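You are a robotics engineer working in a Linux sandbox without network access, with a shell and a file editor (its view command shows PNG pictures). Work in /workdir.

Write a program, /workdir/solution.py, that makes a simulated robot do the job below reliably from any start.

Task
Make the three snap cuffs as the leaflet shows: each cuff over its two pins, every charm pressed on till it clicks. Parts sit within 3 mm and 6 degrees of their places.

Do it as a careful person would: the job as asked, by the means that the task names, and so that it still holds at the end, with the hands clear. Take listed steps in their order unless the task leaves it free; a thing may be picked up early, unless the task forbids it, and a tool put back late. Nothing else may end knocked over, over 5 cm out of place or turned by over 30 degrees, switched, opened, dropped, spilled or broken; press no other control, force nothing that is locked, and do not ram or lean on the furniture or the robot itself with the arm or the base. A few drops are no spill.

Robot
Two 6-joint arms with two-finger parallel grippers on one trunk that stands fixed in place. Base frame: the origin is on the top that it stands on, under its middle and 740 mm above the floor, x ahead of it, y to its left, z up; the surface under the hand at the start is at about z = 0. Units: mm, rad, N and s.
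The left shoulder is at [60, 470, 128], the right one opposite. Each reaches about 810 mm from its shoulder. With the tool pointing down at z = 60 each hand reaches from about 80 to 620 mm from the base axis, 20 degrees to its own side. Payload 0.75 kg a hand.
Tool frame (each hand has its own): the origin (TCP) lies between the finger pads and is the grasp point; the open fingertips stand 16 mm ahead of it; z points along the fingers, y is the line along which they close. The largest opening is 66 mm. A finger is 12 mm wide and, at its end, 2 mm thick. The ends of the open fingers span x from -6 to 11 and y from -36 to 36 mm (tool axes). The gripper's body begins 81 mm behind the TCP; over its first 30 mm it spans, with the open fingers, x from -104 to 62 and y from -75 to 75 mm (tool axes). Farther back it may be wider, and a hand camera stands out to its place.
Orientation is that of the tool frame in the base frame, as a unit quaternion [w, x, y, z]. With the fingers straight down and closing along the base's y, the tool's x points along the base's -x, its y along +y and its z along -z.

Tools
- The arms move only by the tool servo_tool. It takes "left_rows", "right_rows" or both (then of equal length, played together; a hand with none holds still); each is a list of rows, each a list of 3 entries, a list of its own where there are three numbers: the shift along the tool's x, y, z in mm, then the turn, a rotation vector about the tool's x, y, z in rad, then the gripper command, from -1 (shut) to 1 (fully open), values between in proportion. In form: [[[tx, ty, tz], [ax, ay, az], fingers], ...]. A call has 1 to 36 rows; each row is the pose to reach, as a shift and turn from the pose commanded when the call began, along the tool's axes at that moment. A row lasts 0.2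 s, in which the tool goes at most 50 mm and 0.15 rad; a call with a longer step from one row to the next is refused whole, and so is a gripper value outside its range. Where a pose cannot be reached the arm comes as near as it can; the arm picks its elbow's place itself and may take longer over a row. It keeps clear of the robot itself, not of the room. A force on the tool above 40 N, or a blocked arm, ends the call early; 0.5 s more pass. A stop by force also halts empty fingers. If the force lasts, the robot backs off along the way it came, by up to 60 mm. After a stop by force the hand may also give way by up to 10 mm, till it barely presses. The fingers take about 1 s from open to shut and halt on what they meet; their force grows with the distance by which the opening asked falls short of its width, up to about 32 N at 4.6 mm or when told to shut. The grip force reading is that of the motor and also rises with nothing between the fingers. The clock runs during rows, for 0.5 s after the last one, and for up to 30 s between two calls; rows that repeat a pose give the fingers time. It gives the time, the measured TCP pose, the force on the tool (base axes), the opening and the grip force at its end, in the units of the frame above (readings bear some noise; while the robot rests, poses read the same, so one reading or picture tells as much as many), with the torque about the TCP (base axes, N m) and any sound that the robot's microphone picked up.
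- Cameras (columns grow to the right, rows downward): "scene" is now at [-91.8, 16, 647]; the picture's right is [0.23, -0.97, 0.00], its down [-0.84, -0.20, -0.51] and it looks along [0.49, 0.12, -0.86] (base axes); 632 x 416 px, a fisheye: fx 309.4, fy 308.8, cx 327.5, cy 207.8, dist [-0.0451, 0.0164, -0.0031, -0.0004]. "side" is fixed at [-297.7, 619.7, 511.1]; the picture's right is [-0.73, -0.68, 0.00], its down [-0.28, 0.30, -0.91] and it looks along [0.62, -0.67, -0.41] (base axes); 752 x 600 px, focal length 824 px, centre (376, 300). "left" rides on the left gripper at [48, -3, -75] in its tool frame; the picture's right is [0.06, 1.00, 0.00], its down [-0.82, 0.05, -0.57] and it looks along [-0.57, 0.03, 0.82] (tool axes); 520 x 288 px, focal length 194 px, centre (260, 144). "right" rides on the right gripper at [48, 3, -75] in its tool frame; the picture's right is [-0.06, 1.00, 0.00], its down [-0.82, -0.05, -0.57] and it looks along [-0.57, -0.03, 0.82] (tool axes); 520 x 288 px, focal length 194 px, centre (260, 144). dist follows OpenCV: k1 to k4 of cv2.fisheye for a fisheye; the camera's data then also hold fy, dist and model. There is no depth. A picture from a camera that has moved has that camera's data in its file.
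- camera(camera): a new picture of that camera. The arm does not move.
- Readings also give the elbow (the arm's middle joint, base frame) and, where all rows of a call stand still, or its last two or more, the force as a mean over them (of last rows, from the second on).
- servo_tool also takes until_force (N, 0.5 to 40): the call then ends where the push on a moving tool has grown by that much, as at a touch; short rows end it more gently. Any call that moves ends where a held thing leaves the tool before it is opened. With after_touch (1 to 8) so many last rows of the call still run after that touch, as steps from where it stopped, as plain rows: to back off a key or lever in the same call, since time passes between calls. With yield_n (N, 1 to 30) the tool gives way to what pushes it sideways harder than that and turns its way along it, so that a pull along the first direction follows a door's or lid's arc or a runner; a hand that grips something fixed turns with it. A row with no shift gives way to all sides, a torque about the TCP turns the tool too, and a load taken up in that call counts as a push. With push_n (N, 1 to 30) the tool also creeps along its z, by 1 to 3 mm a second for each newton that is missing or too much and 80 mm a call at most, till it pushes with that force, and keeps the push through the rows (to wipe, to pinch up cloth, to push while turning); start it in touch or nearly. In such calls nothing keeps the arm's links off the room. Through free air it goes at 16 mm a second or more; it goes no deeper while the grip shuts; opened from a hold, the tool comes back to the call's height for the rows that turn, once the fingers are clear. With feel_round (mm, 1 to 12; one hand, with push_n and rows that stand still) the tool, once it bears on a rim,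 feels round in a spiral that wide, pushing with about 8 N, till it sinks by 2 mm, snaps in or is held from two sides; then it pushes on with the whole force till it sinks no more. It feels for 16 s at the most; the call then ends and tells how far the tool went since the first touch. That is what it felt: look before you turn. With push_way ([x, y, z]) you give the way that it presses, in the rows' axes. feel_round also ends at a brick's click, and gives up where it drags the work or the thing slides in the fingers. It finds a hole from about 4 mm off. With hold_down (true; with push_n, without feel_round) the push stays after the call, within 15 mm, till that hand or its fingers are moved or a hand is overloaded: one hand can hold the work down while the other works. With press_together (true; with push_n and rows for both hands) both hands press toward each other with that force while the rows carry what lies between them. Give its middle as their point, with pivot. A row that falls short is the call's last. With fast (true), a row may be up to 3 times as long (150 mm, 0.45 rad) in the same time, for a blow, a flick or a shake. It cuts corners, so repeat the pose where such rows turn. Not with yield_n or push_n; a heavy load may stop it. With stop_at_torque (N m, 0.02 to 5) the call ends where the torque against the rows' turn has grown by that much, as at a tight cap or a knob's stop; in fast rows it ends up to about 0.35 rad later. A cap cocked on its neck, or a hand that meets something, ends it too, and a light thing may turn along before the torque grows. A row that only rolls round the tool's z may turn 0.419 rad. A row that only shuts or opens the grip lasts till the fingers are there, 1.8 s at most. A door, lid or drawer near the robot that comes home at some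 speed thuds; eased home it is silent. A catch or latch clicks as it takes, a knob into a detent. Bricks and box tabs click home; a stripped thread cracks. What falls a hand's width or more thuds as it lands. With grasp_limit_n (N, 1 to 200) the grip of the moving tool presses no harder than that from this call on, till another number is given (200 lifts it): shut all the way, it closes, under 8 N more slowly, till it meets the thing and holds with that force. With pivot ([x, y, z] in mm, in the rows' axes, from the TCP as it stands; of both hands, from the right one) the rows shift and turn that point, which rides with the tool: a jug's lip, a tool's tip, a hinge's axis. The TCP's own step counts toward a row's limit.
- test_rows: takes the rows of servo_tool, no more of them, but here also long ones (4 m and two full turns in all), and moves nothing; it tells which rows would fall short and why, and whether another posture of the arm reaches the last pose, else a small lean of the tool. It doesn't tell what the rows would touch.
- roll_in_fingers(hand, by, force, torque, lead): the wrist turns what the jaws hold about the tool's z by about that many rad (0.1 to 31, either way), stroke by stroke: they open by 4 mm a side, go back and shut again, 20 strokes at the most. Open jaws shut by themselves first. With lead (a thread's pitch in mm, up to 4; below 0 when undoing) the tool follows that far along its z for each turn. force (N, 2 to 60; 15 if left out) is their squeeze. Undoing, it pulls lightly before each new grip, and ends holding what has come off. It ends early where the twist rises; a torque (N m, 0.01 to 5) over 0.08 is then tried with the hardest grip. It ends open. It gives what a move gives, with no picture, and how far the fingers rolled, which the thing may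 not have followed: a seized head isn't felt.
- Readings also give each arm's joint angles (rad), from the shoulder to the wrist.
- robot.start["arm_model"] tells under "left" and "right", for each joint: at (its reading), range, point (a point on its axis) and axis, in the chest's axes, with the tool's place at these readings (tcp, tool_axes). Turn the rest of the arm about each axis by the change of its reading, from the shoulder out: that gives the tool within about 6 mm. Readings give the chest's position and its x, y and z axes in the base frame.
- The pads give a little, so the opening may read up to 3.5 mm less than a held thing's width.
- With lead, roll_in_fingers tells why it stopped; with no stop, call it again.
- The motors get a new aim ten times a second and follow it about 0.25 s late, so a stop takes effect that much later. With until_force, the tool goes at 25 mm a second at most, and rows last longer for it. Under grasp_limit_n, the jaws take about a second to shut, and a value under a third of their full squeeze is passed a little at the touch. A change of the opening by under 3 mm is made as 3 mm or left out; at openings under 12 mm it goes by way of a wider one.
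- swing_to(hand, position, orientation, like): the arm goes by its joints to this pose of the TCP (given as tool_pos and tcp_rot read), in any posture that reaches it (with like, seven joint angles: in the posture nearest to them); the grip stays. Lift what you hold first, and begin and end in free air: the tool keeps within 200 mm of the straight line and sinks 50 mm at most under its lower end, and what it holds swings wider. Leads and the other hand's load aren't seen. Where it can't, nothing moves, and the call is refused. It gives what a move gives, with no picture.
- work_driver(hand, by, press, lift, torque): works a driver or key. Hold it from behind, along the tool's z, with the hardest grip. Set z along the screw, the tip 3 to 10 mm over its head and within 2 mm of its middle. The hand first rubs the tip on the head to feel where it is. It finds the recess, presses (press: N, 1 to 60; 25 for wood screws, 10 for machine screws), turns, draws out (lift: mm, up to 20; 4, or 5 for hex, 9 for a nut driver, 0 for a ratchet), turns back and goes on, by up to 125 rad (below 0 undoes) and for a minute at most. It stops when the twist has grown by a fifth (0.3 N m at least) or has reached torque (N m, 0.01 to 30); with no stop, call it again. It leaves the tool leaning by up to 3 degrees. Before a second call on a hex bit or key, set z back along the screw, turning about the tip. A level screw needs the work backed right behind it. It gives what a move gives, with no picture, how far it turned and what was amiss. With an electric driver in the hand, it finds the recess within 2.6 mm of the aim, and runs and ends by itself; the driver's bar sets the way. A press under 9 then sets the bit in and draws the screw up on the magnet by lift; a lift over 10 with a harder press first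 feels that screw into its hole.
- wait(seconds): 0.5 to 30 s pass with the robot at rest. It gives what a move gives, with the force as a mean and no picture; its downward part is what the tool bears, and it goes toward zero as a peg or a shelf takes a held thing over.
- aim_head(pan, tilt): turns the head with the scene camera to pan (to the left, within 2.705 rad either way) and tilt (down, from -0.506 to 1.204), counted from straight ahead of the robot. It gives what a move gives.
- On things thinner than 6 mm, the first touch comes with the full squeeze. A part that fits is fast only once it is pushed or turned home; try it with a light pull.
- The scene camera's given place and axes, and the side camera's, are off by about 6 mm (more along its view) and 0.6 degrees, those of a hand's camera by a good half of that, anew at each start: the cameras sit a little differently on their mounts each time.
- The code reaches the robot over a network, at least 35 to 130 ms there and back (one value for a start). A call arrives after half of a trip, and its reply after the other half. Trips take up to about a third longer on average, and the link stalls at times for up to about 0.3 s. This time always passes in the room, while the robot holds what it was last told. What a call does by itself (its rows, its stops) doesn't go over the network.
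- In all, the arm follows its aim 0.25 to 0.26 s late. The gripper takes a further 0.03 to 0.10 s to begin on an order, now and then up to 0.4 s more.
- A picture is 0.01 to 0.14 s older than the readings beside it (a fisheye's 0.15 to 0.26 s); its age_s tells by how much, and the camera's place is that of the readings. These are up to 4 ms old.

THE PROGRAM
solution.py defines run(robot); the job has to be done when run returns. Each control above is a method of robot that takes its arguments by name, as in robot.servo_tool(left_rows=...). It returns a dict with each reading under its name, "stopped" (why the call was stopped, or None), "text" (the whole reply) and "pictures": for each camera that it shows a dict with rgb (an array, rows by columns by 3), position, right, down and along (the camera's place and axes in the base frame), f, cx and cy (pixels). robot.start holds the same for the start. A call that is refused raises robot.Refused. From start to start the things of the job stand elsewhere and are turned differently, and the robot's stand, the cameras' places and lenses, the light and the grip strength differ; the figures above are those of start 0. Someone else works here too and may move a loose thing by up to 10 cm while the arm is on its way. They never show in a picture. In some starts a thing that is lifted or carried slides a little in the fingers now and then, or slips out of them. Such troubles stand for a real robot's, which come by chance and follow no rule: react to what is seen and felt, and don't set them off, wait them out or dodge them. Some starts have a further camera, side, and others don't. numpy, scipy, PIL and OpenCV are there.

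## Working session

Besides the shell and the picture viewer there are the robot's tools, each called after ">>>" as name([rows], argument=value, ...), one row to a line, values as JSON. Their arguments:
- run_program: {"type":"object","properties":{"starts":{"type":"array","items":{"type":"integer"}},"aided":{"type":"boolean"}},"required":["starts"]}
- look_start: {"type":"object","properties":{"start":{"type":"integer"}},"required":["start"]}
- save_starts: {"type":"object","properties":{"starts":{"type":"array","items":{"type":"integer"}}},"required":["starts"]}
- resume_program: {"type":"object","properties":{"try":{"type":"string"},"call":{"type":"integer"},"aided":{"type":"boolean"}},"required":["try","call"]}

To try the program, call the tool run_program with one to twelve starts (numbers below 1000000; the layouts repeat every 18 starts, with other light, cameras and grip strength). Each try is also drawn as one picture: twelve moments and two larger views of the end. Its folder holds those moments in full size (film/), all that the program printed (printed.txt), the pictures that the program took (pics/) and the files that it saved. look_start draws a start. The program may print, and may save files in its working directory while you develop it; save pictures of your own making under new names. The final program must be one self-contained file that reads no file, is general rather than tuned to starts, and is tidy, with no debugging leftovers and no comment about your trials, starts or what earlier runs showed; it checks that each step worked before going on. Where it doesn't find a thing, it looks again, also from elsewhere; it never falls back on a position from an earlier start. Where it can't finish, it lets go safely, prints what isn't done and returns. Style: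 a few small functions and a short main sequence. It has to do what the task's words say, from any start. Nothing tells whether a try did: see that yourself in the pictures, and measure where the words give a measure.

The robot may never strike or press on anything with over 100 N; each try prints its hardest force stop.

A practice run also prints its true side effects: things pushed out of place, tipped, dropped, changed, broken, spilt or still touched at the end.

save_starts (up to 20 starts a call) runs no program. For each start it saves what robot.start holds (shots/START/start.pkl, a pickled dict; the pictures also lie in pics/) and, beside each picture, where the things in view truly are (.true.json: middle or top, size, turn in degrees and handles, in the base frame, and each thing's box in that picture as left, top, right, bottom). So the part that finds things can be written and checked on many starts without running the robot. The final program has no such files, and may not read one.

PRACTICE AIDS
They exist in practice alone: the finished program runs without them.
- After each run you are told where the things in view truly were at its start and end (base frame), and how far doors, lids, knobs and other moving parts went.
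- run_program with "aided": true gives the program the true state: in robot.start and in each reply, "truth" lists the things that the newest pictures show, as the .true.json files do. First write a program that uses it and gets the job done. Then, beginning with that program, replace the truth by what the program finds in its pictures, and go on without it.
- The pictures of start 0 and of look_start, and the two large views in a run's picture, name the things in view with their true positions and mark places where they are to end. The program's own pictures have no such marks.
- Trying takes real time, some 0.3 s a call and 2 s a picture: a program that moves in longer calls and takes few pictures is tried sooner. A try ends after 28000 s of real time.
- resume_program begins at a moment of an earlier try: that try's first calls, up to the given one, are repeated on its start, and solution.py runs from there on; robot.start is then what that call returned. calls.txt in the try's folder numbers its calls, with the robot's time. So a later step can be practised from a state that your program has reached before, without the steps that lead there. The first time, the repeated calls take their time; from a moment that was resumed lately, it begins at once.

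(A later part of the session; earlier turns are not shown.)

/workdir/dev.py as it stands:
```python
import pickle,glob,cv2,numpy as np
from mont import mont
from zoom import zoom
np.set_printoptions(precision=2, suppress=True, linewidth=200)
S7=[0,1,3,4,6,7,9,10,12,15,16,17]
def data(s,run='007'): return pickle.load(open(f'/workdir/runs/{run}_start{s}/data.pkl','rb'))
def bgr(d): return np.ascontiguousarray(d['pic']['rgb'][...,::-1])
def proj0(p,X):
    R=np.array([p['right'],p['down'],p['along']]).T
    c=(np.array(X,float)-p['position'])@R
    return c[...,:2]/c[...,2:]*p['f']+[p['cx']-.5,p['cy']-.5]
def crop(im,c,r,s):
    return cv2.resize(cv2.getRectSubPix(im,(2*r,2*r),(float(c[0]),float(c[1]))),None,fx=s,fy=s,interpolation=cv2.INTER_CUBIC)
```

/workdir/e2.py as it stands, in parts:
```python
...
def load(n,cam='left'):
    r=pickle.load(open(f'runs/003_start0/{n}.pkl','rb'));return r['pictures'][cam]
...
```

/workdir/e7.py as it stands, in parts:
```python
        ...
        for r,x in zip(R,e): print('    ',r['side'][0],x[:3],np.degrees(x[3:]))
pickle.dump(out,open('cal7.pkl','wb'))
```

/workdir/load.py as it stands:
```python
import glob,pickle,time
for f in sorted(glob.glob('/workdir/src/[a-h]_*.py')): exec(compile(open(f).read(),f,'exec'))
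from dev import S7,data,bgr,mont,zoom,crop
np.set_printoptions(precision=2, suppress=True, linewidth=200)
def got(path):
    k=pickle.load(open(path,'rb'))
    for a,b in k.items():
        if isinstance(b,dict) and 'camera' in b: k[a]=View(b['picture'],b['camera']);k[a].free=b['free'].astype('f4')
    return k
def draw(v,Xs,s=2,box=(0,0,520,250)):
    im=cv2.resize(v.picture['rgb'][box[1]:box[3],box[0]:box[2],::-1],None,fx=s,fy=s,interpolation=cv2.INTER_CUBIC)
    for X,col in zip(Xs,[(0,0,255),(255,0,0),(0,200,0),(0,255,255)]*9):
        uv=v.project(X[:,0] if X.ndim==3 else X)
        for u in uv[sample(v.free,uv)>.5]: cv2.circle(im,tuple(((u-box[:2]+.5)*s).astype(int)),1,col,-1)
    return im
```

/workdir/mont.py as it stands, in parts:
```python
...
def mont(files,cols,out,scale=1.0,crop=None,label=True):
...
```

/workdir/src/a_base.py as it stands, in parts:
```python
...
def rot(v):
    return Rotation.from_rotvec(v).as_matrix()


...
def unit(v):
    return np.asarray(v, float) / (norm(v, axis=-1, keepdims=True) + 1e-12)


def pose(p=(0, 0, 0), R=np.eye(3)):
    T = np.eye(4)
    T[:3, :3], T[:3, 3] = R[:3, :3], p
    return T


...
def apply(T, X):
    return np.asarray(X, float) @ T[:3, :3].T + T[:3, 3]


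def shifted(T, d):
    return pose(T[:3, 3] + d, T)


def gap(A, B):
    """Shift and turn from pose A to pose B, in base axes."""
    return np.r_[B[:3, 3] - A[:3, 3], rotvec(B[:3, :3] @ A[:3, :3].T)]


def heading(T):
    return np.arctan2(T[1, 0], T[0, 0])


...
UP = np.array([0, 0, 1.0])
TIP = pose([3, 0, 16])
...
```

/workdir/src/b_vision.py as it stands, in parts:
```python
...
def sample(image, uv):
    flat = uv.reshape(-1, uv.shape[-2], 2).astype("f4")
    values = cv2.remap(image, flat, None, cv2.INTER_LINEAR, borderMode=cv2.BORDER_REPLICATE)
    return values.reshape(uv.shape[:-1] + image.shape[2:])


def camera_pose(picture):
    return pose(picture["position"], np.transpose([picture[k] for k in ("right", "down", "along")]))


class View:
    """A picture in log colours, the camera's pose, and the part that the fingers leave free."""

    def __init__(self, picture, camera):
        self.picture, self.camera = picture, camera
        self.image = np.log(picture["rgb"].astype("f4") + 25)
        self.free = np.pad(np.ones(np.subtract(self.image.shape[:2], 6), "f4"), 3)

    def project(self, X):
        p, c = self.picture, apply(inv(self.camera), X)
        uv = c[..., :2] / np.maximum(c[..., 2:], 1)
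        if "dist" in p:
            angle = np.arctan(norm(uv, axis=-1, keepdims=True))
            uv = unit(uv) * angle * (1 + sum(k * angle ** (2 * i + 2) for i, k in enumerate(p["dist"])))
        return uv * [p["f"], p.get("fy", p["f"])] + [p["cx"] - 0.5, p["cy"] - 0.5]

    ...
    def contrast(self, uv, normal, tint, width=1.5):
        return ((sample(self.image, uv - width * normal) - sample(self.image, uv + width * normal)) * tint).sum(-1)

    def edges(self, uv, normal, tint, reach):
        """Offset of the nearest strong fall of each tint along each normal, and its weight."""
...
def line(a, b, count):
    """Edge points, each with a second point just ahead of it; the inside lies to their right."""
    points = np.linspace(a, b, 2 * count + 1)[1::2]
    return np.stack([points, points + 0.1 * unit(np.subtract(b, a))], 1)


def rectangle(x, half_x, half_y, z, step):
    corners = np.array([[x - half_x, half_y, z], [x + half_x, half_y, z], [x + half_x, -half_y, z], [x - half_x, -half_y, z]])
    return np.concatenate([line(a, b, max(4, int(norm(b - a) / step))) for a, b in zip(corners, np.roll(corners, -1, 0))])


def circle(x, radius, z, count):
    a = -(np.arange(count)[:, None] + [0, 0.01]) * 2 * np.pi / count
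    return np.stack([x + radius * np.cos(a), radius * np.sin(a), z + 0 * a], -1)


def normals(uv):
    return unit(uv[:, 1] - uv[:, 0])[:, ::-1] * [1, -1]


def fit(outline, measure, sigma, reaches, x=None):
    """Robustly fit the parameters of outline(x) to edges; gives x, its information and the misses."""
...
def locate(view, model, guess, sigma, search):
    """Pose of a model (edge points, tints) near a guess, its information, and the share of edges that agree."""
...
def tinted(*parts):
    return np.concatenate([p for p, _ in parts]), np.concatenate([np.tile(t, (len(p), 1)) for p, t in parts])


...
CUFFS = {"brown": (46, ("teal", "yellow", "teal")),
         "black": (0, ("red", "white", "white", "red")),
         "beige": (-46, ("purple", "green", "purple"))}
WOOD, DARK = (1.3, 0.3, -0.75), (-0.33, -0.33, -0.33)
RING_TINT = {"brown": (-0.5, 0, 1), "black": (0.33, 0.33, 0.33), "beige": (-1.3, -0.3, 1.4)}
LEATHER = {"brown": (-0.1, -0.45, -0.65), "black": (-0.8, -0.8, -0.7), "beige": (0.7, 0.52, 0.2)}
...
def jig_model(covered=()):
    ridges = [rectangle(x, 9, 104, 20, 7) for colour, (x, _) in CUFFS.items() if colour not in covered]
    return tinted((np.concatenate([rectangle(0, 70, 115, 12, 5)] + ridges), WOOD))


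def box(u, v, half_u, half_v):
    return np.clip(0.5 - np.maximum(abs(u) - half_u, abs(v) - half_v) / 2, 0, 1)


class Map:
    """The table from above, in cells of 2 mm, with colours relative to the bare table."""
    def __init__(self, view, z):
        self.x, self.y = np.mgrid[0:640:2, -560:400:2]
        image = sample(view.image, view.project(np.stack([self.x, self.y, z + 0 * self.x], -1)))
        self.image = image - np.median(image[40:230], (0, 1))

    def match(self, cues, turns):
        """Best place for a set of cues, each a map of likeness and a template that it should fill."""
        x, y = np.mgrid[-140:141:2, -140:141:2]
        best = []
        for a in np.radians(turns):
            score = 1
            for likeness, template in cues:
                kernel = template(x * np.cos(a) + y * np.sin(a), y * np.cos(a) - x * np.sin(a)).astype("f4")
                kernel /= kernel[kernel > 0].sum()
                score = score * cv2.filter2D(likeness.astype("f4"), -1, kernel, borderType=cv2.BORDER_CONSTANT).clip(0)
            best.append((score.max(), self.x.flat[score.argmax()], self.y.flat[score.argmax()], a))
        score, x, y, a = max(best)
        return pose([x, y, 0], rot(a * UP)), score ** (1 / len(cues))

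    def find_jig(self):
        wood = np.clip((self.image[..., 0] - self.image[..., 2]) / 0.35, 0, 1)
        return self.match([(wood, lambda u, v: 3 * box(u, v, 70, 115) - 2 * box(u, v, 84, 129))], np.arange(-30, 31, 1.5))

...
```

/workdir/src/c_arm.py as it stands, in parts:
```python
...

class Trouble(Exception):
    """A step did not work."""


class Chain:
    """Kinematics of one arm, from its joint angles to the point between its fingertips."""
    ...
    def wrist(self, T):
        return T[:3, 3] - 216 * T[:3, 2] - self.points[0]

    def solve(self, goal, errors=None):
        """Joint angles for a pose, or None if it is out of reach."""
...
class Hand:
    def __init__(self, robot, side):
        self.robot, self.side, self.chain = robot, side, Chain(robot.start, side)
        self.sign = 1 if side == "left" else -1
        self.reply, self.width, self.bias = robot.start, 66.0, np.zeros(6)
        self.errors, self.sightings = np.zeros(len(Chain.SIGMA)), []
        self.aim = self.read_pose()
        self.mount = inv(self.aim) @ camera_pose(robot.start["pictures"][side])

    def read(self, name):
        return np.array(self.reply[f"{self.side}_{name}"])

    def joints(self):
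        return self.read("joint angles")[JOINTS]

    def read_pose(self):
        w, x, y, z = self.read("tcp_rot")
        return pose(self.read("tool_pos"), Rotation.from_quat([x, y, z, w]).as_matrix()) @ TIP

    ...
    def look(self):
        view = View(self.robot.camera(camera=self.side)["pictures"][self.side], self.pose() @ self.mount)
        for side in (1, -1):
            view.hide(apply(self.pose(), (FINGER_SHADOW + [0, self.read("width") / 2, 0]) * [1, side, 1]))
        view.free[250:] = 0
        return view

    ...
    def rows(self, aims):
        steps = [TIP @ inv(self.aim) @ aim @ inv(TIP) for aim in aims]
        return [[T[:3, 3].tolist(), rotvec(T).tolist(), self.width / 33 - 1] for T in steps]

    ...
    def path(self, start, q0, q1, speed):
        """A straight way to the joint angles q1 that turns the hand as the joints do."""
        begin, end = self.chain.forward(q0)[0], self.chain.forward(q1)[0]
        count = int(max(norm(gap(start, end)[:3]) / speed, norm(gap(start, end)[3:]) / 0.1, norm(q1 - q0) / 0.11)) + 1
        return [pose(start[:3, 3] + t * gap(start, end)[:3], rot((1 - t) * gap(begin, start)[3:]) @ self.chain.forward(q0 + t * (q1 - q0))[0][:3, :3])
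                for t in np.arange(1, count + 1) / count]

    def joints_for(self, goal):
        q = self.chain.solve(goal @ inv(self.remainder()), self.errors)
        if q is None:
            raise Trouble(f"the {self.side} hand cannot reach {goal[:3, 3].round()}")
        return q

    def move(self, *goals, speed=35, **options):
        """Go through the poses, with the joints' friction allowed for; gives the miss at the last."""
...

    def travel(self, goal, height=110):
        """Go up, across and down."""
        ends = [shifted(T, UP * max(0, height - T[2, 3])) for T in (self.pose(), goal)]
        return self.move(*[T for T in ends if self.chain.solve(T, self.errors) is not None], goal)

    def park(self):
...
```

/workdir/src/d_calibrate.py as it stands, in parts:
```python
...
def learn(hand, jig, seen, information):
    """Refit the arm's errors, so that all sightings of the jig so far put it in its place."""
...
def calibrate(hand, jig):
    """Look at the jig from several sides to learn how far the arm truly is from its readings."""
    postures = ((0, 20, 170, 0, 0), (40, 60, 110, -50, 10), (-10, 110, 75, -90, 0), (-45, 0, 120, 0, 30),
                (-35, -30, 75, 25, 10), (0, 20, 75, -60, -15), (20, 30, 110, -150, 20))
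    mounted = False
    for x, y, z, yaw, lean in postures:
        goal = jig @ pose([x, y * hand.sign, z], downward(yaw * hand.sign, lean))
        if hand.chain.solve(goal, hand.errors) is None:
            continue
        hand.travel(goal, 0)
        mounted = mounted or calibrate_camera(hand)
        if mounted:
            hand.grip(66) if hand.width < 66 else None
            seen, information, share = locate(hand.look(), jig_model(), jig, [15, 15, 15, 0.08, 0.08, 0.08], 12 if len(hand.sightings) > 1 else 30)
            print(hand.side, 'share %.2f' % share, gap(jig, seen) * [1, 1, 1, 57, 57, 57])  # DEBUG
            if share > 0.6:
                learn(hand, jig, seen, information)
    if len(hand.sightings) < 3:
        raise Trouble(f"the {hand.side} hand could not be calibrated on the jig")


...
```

View /workdir/v/a.png

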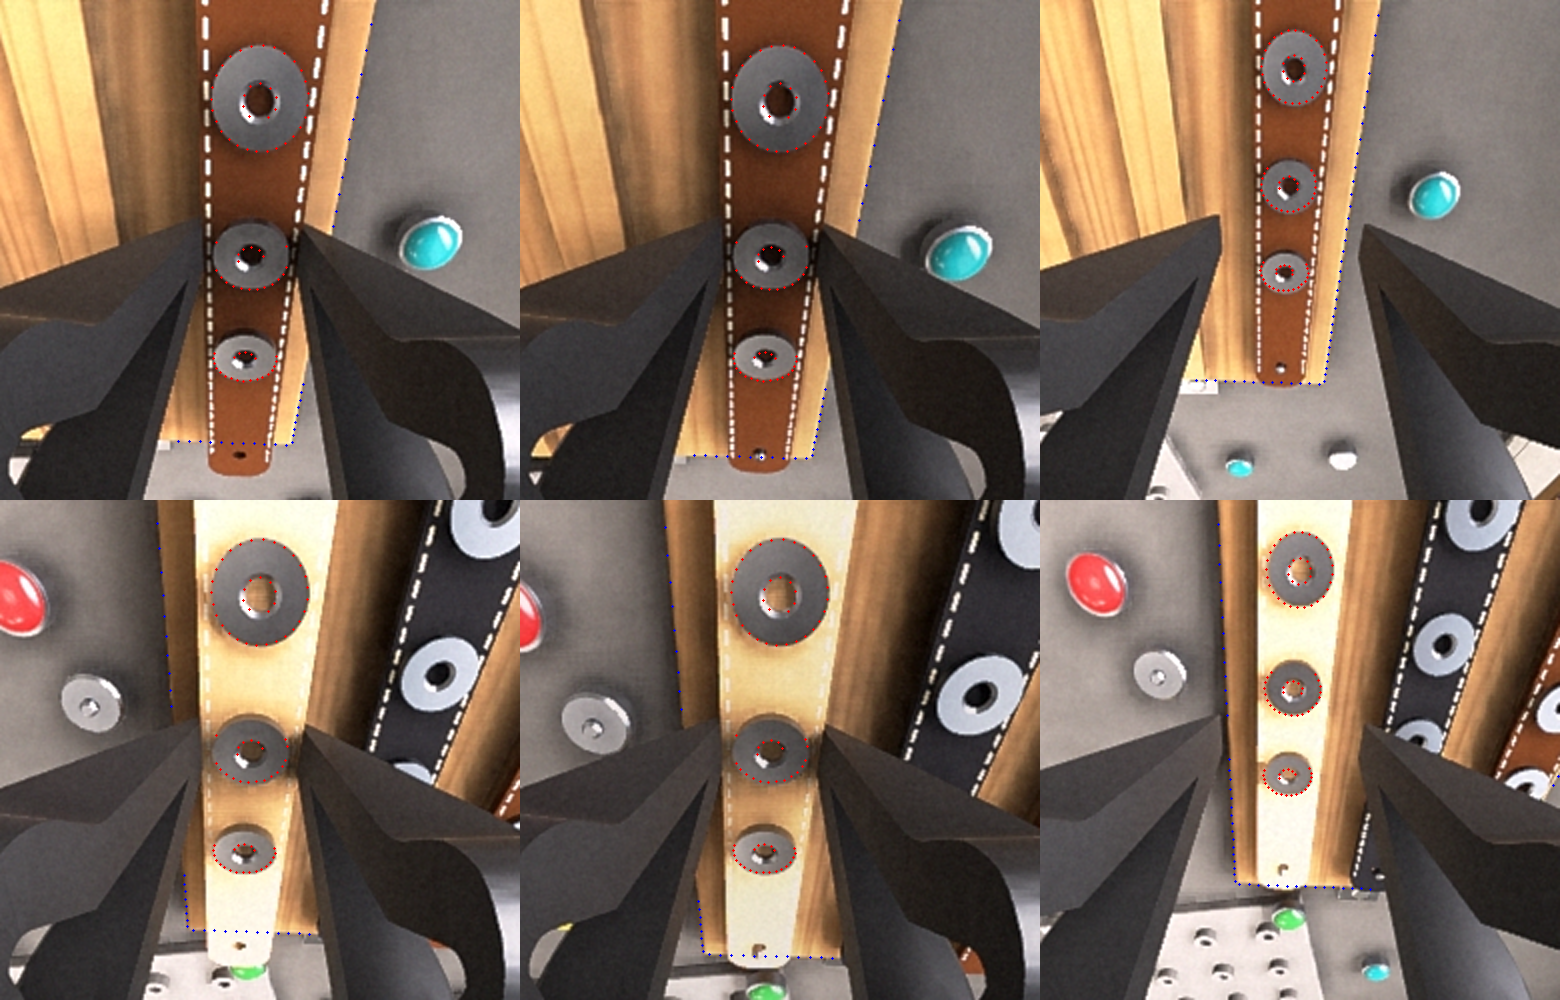

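```bash
cd /workdir; cat > replay.py <<'E'
from load import *
MOUNTS=pickle.load(open('mounts7.pkl','rb'))
class Fake:
    def __init__(s,start): s.start=start
    def camera(s,camera): return {'pictures':{camera:s.pic}}
def hand_at(h,d):
    h.reply=d['r'];h.robot.pic=d['pic'];return h.look()
def hands(s,D):
    out={}
    for side in ('left','right'):
        h=Hand(Fake(D['start']),side);h.mount=inv(TIP)@MOUNTS[s,side];out[side]=h
    return out
if __name__=='__main__':
    res={}
    for s in S7:
        D=data(s);H=hands(s,D);d=D['data'][0];jig=Map(View(d['pic'],camera_pose(d['pic'])),10).find_jig()[0];o=''
        for d in D['data']:
            if d['tag']=='jig':
                h=H[d['cam']];seen,info,share=locate(hand_at(h,d),jig_model(),jig,[15,15,15,.08,.08,.08],12 if len(h.sightings)>1 else 30)
                o+=' %s%.0f(%.0f)'%(h.side[0] if not h.sightings else '',share*100,norm(gap(jig,seen)[:3]))
                if share>.6: learn(h,jig,seen,info)
        print(s,o);res[s]=dict(jig=jig,**{k:h.errors for k,h in H.items()})
    pickle.dump(res,open('cal7b.pkl','wb'))
E
time python replay.py
```

```text
0  r78(15) 79(2) 73(2) 76(1) 71(1) 85(0) 67(2) l84(13) 83(1) 73(1) 74(1) 77(0) 80(0) 65(2)
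1  r95(20) 89(2) 87(2) 78(2) 95(2) 93(1) 77(2) l93(14) 80(4) 84(1) 67(1) 78(1) 83(0) 83(5)
3  r89(21) 77(5) 74(1) 68(1) 70(1) 56(1) 63(2) l62(14) 68(20) 64(9) 69(10) 70(6) 74(6) 63(3)
4  r66(5) 71(3) 72(1) 61(1) 67(1) 54(0) 61(3) l83(2) 74(1) 74(1) 64(1) 67(1) 50(1) 67(4)
6  r93(11) 91(1) 87(2) 89(1) 97(2) 93(0) 86(3) l97(9) 93(2) 93(2) 96(0) 97(0) 98(1) 90(5)
7  r96(8) 97(2) 90(1) 97(2) 98(0) 97(1) 97(3) l98(16) 92(3) 94(1) 99(1) 98(1) 97(1) 99(4)
9  r87(7) 82(2) 74(1) 57(1) 72(1) 74(0) 60(3) l73(14) 78(10) 79(2) 65(1) 76(1) 51(1) 66(6)
10  r94(8) 90(2) 89(1) 96(1) 98(1) 92(1) 86(3) l99(9) 93(1) 92(1) 97(1) 95(1) 96(0) 92(2)
12  r96(15) 93(2) 93(2) 96(1) 99(1) 97(1) 92(3) l95(15) 94(4) 92(2) 85(1) 95(1) 95(1) 97(4)
15  r83(26) 82(2) 80(2) 65(1) 76(1) 87(0) 65(3) l83(25) 71(2) 78(1) 69(1) 73(1) 87(0) 68(5)
16  r73(4) 86(1) 71(1) 73(2) 63(1) 60(1) 72(1) l69(5) 90(1) 67(1) 63(1) 67(1) 46(7) 77(2)
17  r97(10) 89(4) 87(1) 88(2) 97(1) 92(1) 84(1) l98(9) 91(2) 92(1) 96(1) 97(1) 97(1) 93(3)
real	0m38.364s
user	0m38.790s
sys	0m4.734s
```

```bash
cd /workdir; python - <<'E'
s=open('src/b_vision.py').read()
s=s.replace("""    ridges = [rectangle(x, 9, 104, 20, 7) for colour, (x, _) in CUFFS.items() if colour not in covered]
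    return tinted((np.concatenate([rectangle(0, 70, 115, 12, 5)] + ridges), WOOD))""","""    ridges = [(rectangle(x, 9, 104, 20, 8), PALE) for colour, (x, _) in CUFFS.items() if colour not in covered]
    return tinted((rectangle(0, 70, 115, 12, 4), WOOD), *ridges)""")
s=s.replace("WOOD, DARK = (1.3, 0.3, -0.75), (-0.33, -0.33, -0.33)","WOOD, PALE, DARK = (1.3, 0.3, -0.9), (0.4, 0.7, 0.4), (-0.33, -0.33, -0.33)")
open('src/b_vision.py','w').write(s)
E
time python replay.py
```

```text
0  r98(15) 99(3) 91(2) 78(2) 96(2) 97(1) 99(3) l94(13) 92(1) 92(1) 94(1) 97(1) 97(0) 91(3)
1  r96(20) 97(2) 96(1) 86(2) 97(2) 100(1) 97(3) l99(14) 96(4) 95(2) 95(1) 97(1) 98(1) 97(5)
3  r99(21) 95(4) 96(2) 97(0) 97(0) 97(1) 98(3) l87(12) 88(24) 97(7) 91(4) 98(1) 97(1) 93(3)
4  r96(4) 97(1) 94(1) 83(1) 97(1) 97(1) 98(3) l98(2) 97(1) 96(1) 89(3) 98(2) 97(0) 99(5)
6  r96(11) 96(1) 95(2) 90(2) 98(1) 96(0) 98(3) l99(9) 97(2) 98(2) 99(1) 98(0) 99(1) 97(6)
7  r94(7) 97(1) 93(2) 87(3) 98(1) 98(1) 97(4) l98(16) 97(2) 98(1) 97(1) 98(1) 99(1) 99(4)
9  r95(8) 96(2) 96(2) 88(2) 97(2) 96(1) 94(3) l91(15) 94(8) 93(5) 94(1) 97(1) 98(1) 95(6)
10  r95(7) 94(2) 98(1) 88(3) 98(1) 98(1) 98(3) l97(9) 96(1) 93(1) 89(2) 98(2) 99(0) 96(3)
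12  r95(15) 93(1) 95(2) 86(3) 98(2) 99(1) 96(5) l86(21) 95(15) 80(3) 85(2) 83(4) 94(14) 97(13)
15  r95(25) 97(3) 94(2) 87(1) 97(1) 97(1) 95(3) l96(25) 93(2) 95(2) 94(1) 98(1) 97(1) 96(5)
16  r95(4) 96(1) 93(1) 90(2) 89(0) 80(0) 98(1) l98(5) 97(1) 96(1) 90(1) 91(1) 85(14) 88(2)
17  r99(10) 93(3) 96(1) 88(2) 98(1) 96(1) 93(2) l99(10) 96(2) 97(2) 98(1) 98(1) 97(1) 95(3)
real	0m39.487s
user	0m40.884s
sys	0m3.830s
```

```bash
cd /workdir; sed -i 's/postures = ((0, 20, 170, 0, 0), (40, 60, 110, -50, 10), (-10, 110, 75, -90, 0), (-45, 0, 120, 0, 30),/postures = ((-5, 110, 140, -90, 10), (30, 50, 110, -50, 10), (-10, 110, 75, -90, 0), (-45, 0, 120, 0, 30),/' src/d_calibrate.py
cat > mkcharms.py <<'E'
from replay import *
cal=pickle.load(open('cal7.pkl','rb'));out=[]
for s in S7:
    D=data(s);H=hands(s,D);v=cal[s];jig=pose([v[0],v[1],0],rot(UP*v[2]));h=H['right']
    for d in [d for d in D['data'] if d['tag']=='jig' and d['cam']=='right'][::-1]:
        seen,info,share=locate(hand_at(h,d),jig_model(),jig,[15,15,15,.08,.08,.08],12 if len(h.sightings)>1 else 30)
        if share>.75: learn(h,jig,seen,info)
    for d in D['data']:
        if d['tag']=='charm':
            v=hand_at(h,d);near=min((t for t in d['truth'] or [d['target']] if t['name']==d['target']['name']),key=lambda t:norm(np.subtract(t['centre'],d['target']['centre'])),default=d['target'])
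            out.append(dict(s=s,v=dict(picture=v.picture,camera=v.camera,free=v.free>0),t=near,jig=jig,all=D['data'][0]['truth']))
pickle.dump(out,open('charms7.pkl','wb'))
E
python mkcharms.py
cat >> load.py <<'E'
def charms7():
    out=pickle.load(open('/workdir/charms7.pkl','rb'))
    for k in out:
        b=k['v'];k['v']=View(b['picture'],b['camera']);k['v'].free=b['free'].astype('f4')
    return out
E
cat > t.py <<'E'
from load import *
K=charms7()[1::2];odd=[k for k in K if k['t']['tilt']];rest=[k for k in K if not k['t']['tilt']][::3][:60-len(odd)];ims=[]
for k in odd+rest:
    v=k['v'];uv=v.project(np.array(k['t']['centre']));im=crop(v.picture['rgb'][...,::-1].copy(),uv,26,3)
    cv2.putText(im,'%d %s %d'%(k['s'],k['t']['name'][:3],k['t']['tilt']),(2,12),0,.45,(0,255,255),1);cv2.circle(im,(78,78),2,(255,0,255),-1);ims.append(im)
mont(ims,10,'v/a.png');print(len(K),len(odd))
E
python t.py
```

```text
117 20
```

View /workdir/v/a.png

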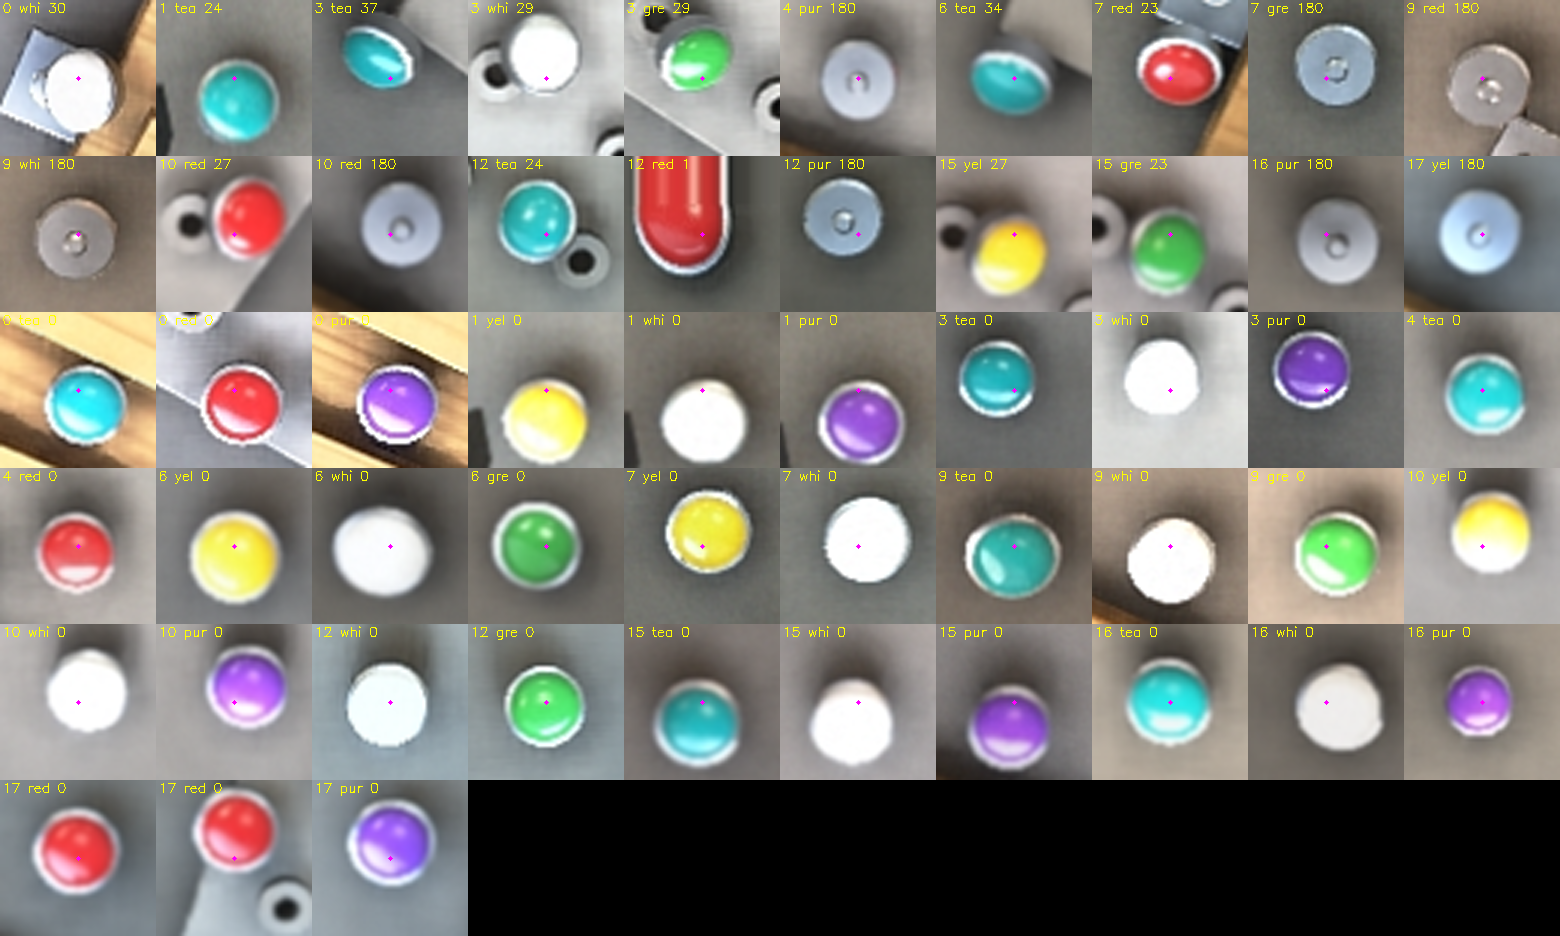

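```bash
cd /workdir; python - <<'E'
s=open('src/b_vision.py').read()
s=s.replace('''        self.image = np.log(picture["rgb"].astype("f4") + 25)
''','''        self.image = np.log(np.dstack([picture["rgb"], picture["rgb"].max(-1)]).astype("f4") + 25)
''')
s=s.replace('"""A picture in log colours, the camera','"""A picture as logs of red, green, blue and their maximum, the camera')
s=s.replace("WOOD, PALE, DARK = (1.3, 0.3, -0.9), (0.4, 0.7, 0.4), (-0.33, -0.33, -0.33)","WOOD, PALE, DARK, BRIGHT = (1.3, 0.3, -0.9, 0), (0.4, 0.7, 0.4, 0), (-0.33, -0.33, -0.33, 0), (0, 0, 0, 1)")
s=s.replace('RING_TINT = {"brown": (-0.5, 0, 1), "black": (0.33, 0.33, 0.33), "beige": (-1.3, -0.3, 1.4)}','RING_TINT = {"brown": (-0.5, 0, 1, 0), "black": BRIGHT, "beige": (-1.3, -0.3, 1.4, 0)}')
s=s.replace("image = sample(view.image, view.project(np.stack([self.x, self.y, z + 0 * self.x], -1)))","image = sample(view.image, view.project(np.stack([self.x, self.y, z + 0 * self.x], -1)))[..., :3]")
open('src/b_vision.py','w').write(s)
E
cat > src/e_charmvision.py <<'E'


# ---------------------------------------------------------------- seeing charms
# A charm's frame lies in the middle of the bright face that it turns upward, with z out of that face.

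RIM = 9.5


def facing(point, axis):
    turn = np.cross(UP, axis)
    return pose(point, rot(unit(turn) * np.arctan2(norm(turn), axis[2])))


def on_level(view, uv, z):
    """Where the rays through pixels meet the level z."""
    p = view.picture
    ray = np.concatenate([(uv - [p["cx"] - 0.5, p["cy"] - 0.5]) / p["f"], np.ones_like(uv[..., :1])], -1) @ view.camera[:3, :3].T
    return view.camera[:3, 3] + ray * (z - view.camera[2, 3]) / ray[..., 2:]


TILTS = [UP] + [rot(a * UP) @ rot([0, 0.5, 0]) @ UP for a in np.arange(8) * np.pi / 4]


def rim_scores(view, point, axis, shifts):
    uv = view.project(apply(facing(point, axis), circle(0, RIM, 0, 24)))
    moved = uv[:, 0] + shifts[:, None]
    return (np.clip(view.contrast(moved, normals(uv), BRIGHT, 1.5), -0.15, 0.25) * sample(view.free, moved)).mean(1) / 0.25


def spot(view, point, reach):
    """The best rim within reach (mm) of a point: its middle at the point's height, and its score."""
    pixels = reach * view.picture["f"] / apply(inv(view.camera), point)[2]
    steps = np.arange(-pixels, pixels + 0.1, 1.5)
    shifts = np.stack(np.meshgrid(steps, steps), -1).reshape(-1, 2)
    score = np.max([rim_scores(view, point, axis, shifts) for axis in TILTS], 0)
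    best = np.argmax(score - 0.15 * (norm(shifts, axis=1) / pixels) ** 2)
    return on_level(view, view.project(point) + shifts[best], point[2]), score[best]


def fit_rim(views, points, sigma_z=6.0):
    """Pose of a rim from views in which it was spotted at these points, and the share of edges that agree."""
    ring, count = circle(0, 1, 0, 36), len(views)
    rays = [unit(p - view.camera[:3, 3]) for view, p in zip(views, points)]
    across = [np.eye(3) - np.outer(r, r) for r in rays] + [np.outer(UP, UP) / sigma_z ** 2]
    middle = np.linalg.solve(sum(across), sum(a @ p for a, p in zip(across, list(points) + [points[-1]])))
    tint = np.tile(BRIGHT, (len(ring), 1))

    def outline(x):
        rim = apply(pose(middle + x[:3], rot([x[3], x[4], 0])), ring * (RIM + x[5]))
        return np.concatenate([view.project(rim) + shift for view, shift in zip(views, x[6:].reshape(-1, 2))])

    def measure(uv, normal, reach):
        return np.hstack([view.edges(p, n, tint, reach) for view, p, n in zip(views, np.split(uv, count), np.split(normal, count))])

    def attempt(axis):
        x = np.r_[0, 0, 0, np.cross(UP, axis)[:2], 0, np.ravel([v.project(p) - v.project(middle) for v, p in zip(views, points)])]
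        x, _, agree = fit(outline, measure, np.r_[10, 10, sigma_z, 0.5, 0.5, 0.3, np.full(2 * count, 0.7)], (3, 2, 1.5, 1.5), x)
        uv = outline(x)
        offset, weight = measure(uv[:, 0], normals(uv), 1.5)
        return (weight / (1 + (offset / 0.5) ** 2)).mean(), x, agree.mean()

    _, x, share = max((attempt(axis) for axis in TILTS[:1] + TILTS[1::2]), key=lambda a: a[0])
    return pose(middle + x[:3], rot([x[3], x[4], 0])), share, x[5]
E
cat > t.py <<'E'
from load import *
K=charms7();ims=[];R=[]
for a,b in zip(K[::2],K[1::2]):
    t=b['t'];c=np.array(t['centre'])+[0,0,2.5];t0=time.time()
    p1,s1=spot(a['v'],c,20);p2,s2=spot(b['v'],p1,8);T,sh,dr=fit_rim([a['v'],b['v']],[p1,p2],2)
    tilt=np.degrees(np.arccos(T[2,2]));R.append([b['s'],t['tilt'],tilt,s1,s2,sh,dr,*(T[:3,3]-t['centre']),time.time()-t0])
    if t['tilt'] or tilt>14 or sh<.8:
        v=b['v'];uv=v.project(T[:3,3]).round().astype(int);uv=np.clip(uv,26,[490,250]);im=draw(v,[apply(T,circle(0,RIM+dr,0,24))],3,(uv[0]-26,uv[1]-26,uv[0]+26,uv[1]+26))
        cv2.putText(im,'%d %d>%d %.2f %.2f'%(b['s'],t['tilt'],tilt,s2,sh),(2,12),0,.45,(0,255,255),1);ims.append(im)
R=np.array(R);mont(ims,10,'v/a.png');u=R[:,1]==0
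print(np.percentile(R[u,2:],[2,16,50,84,98],axis=0))
for s in S7: print(s,R[u&(R[:,0]==s),6:10].mean(0),R[u&(R[:,0]==s),6:10].std(0))
E
python t.py
```

```text
[[ 1.13  0.8   0.84  0.82 -0.24 -5.44 -5.56  1.92  0.05]
 [ 3.03  0.98  0.99  0.93 -0.01 -3.15 -1.86  2.18  0.05]
 [10.32  1.    1.    1.    0.11  0.42  0.82  2.67  0.05]
 [22.12  1.    1.    1.    0.27  4.27  2.97  3.02  0.06]
 [29.84  1.    1.    1.    0.36  6.87  4.08  3.28  0.06]]
0 [-0.01  2.18  2.73  2.26] [0.09 0.28 0.77 0.29]
1 [0.08 5.95 3.42 2.46] [0.15 0.97 0.6  0.43]
3 [ 0.01 -2.18 -4.26  2.36] [0.1  1.13 1.28 0.34]
4 [0.06 1.01 0.8  2.63] [0.15 0.78 0.85 0.48]
6 [ 0.19  0.71 -0.19  2.6 ] [0.09 0.76 1.39 0.22]
7 [ 0.11 -3.23  1.    2.71] [0.05 0.92 0.72 0.09]
9 [0.09 0.76 1.39 2.65] [0.06 0.94 1.33 0.24]
10 [ 0.2  -4.51  0.78  2.81] [0.16 0.65 0.45 0.42]
12 [ 0.02 -0.26 -2.13  2.43] [0.09 1.87 1.5  0.32]
15 [0.22 5.16 0.64 2.95] [0.1  0.79 0.51 0.23]
16 [0.08 0.29 1.95 2.71] [0.18 0.59 1.71 0.36]
17 [ 0.25 -3.34 -1.75  2.98] [0.09 1.75 1.01 0.16]
```

View /workdir/v/a.png

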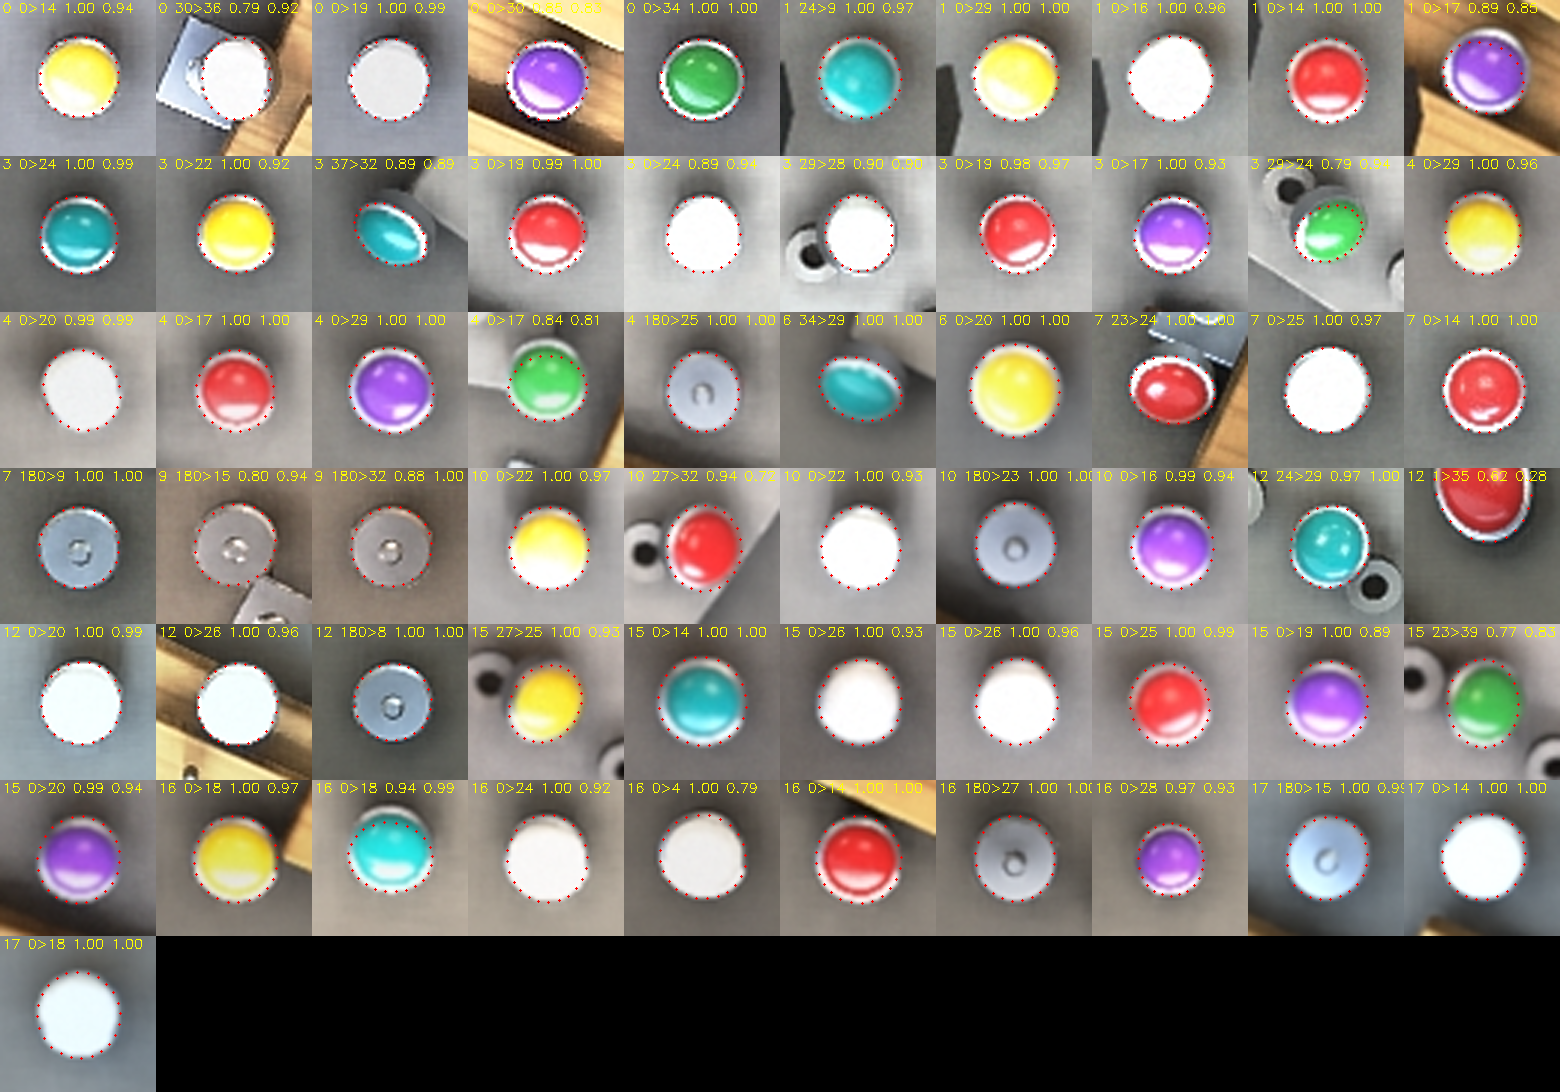

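```bash
cd /workdir; ls runs/013_start4/film | head -20; cat > t.py <<'E'
from load import *
ims=[]
for s in range(18):
    st=pickle.load(open(f'shots/{s}/start.pkl','rb'))
    if 'side' not in st['pictures']: continue
    p=st['pictures']['side'];v=View(p,camera_pose(p));v.free[:]=1
    for side in ('left','right'):
        class F: start=st
        h=Hand(F,side);T=h.pose();B=[line([x,y,z],[x2,y2,z2],20) for z in (-97,-127) for (x,y,x2,y2,z2) in ((-107,-75,59,-75,z),(-107,75,59,75,z),(-107,-75,-107,75,z),(59,-75,59,75,z))]
        c=v.project(apply(T,[0,0,-90])).astype(int);c=np.clip(c,130,[620,470])
        if len(ims)<6: ims.append(draw(v,[apply(T,np.concatenate(B))],2,(c[0]-130,c[1]-130,c[0]+130,c[1]+130)))
mont(ims,3,'v/a.png')
E
python t.py
```

```text
00_0s.png
01_11s.png
02_32s.png
03_49s.png
04_64s.png
05_77s.png
06_93s.png
07_104s.png
08_121s.png
09_137s.png
10_167s.png
11_188s.png
```

View /workdir/v/a.png

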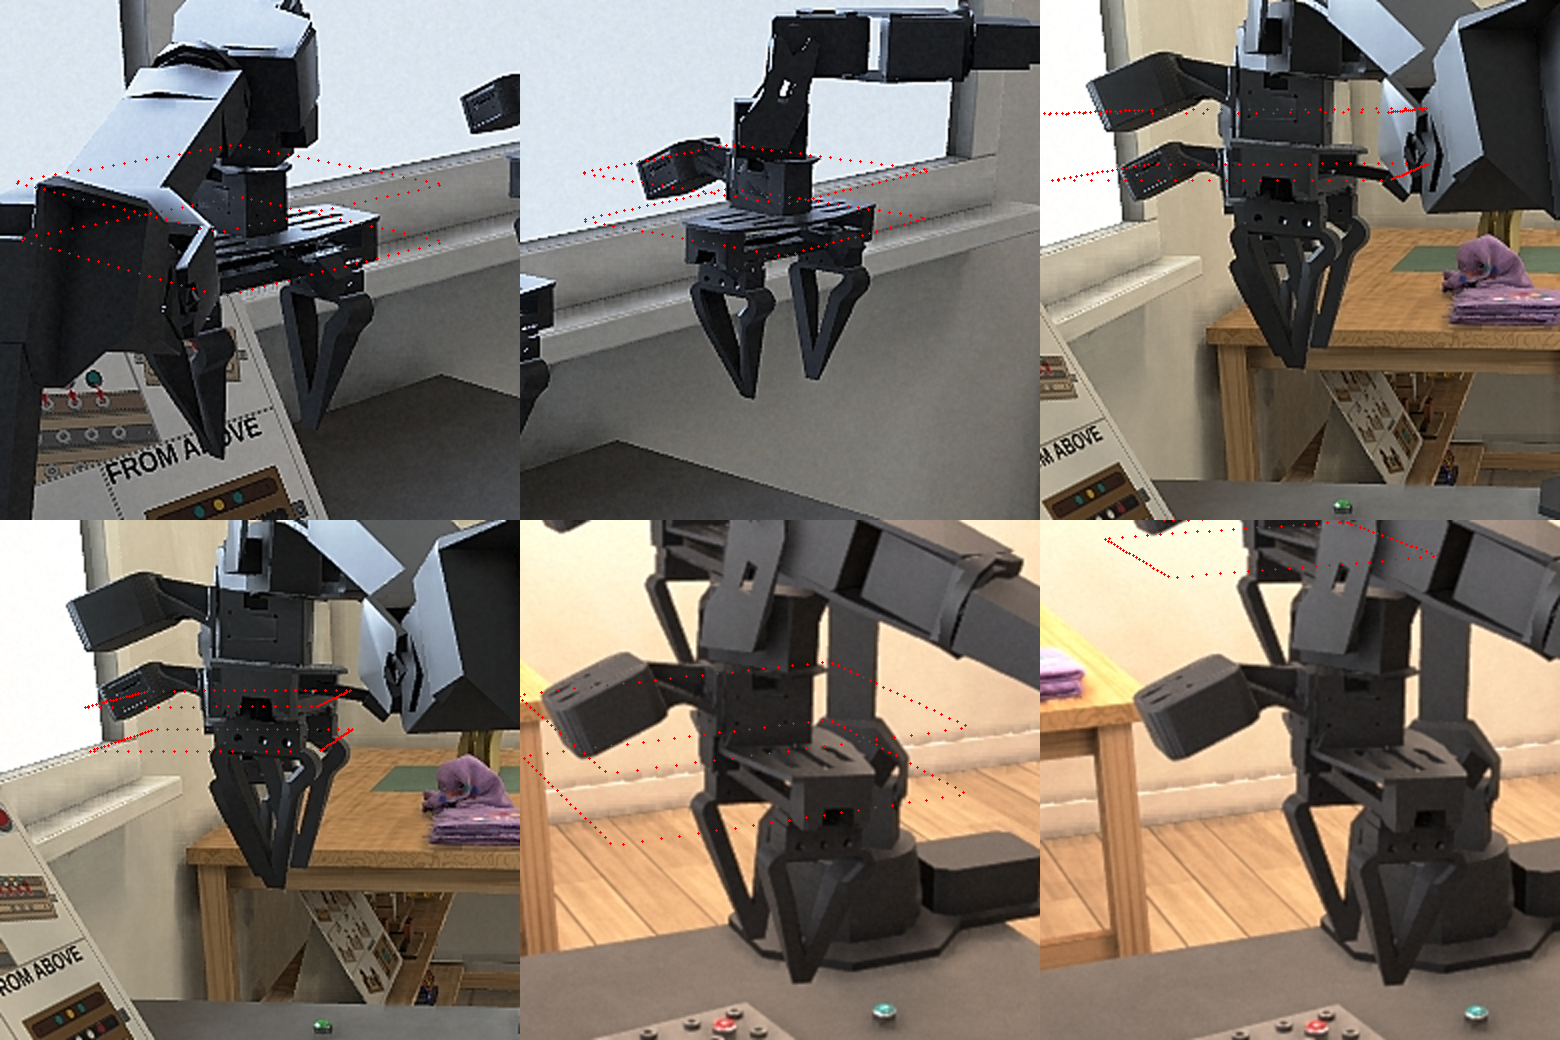

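```bash
cd /workdir; git add -A src >/dev/null 2>&1; git -c user.name=a -c user.email=a@b commit -qm base; python - <<'E'
s=open('src/b_vision.py').read()
s+='''
    def find_leaflet(self, jig):
        """The leaflet's foot edge; its x points into the leaflet."""
        light = cv2.GaussianBlur(self.image.mean(-1), (0, 0), 1)
        rise = np.clip((np.roll(light, -2, 0) - np.roll(light, 2, 0)) / 0.25, -1, 1) * (self.x > jig[0, 3] + 90)
        return self.match([(rise, lambda u, v: box(u, v, 2, 205))], np.arange(-24, 25, 1.0), 210)
'''
s=s.replace("def match(self, cues, turns):","def match(self, cues, turns, size=140):").replace("x, y = np.mgrid[-140:141:2, -140:141:2]","x, y = np.mgrid[-size:size + 1:2, -size:size + 1:2]")
open('src/b_vision.py','w').write(s)
s=open('src/c_arm.py').read()
s=s.replace('''    def travel(self, goal, height=110):
        """Go up, across and down."""
        ends = [shifted(T, UP * max(0, height - T[2, 3])) for T in (self.pose(), goal)]
        return self.move(*[T for T in ends if self.chain.solve(T, self.errors) is not None], goal)
''','''    def fits(self, goal):
        """Whether the pose suits the joints and keeps the hand's body off the table and the leaflet."""
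        body = apply(goal, BODY)
        into = apply(inv(self.leaflet), body)
        if body[:, 2].min() < 12 or ((into[:, 0] > 0.2 * into[:, 2] - 15) & (abs(into[:, 1]) < 240)).any():
            return False
        q = self.chain.solve(goal, self.errors) if norm(self.chain.wrist(goal)) < 596 else None
        return q is not None and (abs(q - self.chain.range.mean(1)) < np.diff(self.chain.range)[:, 0] / 2 - 0.08).all()

    def route(self, goal, height):
        """Up, across and down."""
        ends = [next((R for h in (height, 0.75 * height) if self.fits(R := shifted(T, UP * max(0, h - T[2, 3])))), None) for T in (self.pose(), goal)]
        return [T for T in ends if T is not None] + [goal]

    def can(self, *goals, height=90):
        """Whether the hand can travel to the first pose and move on through the others."""
        if not all(self.fits(goal) for goal in goals):
            return False
        aims, q = [self.aim], self.joints()
        for goal in self.route(goals[0], height) + list(goals[1:]):
            last, q = q, self.joints_for(goal)
            aims += self.path(aims[-1], last, q, 35)[::-4][::-1]
        return "every row is in reach" in self.robot.test_rows(**{self.side + "_rows": self.rows(aims[1:][-36:])})["text"]

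    def travel(self, goal, height=90):
        return self.move(*self.route(goal, height))
''')
s=s.replace("        self.aim = self.read_pose()\n","        self.aim, self.leaflet = self.read_pose(), pose([2000, 0, 0])\n")
s=s.replace('''class Trouble(''','''BODY = np.array([[x, side * y, z] for side in (1, -1) for x, y, z in ((-107, 22, -118), (-95, 22, -108), (59, 75, -97), (-30, 75, -97), (-35, 35, -216), (35, 35, -216))])


class Trouble(''')
open('src/c_arm.py','w').write(s)
E
cat > t.py <<'E'
from load import *
for s in S7:
    d=data(s)['data'][0];v=View(d['pic'],camera_pose(d['pic']));m=Map(v,0);T,sc=m.find_leaflet(pose([300 if s!=16 else 255,0,0]));tr=[x for x in d['truth'] if 'cuff leaflet' in x['name']][0]
    print(s,apply(inv(T),tr['centre']),np.degrees(heading(T))-tr['yaw']-90,'%.2f'%sc,end=' | ')
print();print(Chain(data(0)['start'],'right').range)
E
python t.py
```

```text
bash: git: command not found
Traceback (most recent call last):
  File "/workdir/t.py", line 3, in <module>
    d=data(s)['data'][0];v=View(d['pic'],camera_pose(d['pic']));m=Map(v,0);T,sc=m.find_leaflet(pose([300 if s!=16 else 255,0,0]));tr=[x for x in d['truth'] if 'cuff leaflet' in x['name']][0]
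                                                                                                                                     ~~~~~~~~~~~~~~~~~~~~~~~~~~~~~~~~~~~~~~~~~~~~~~~~~~~~~~^^^
IndexError: list index out of range
```

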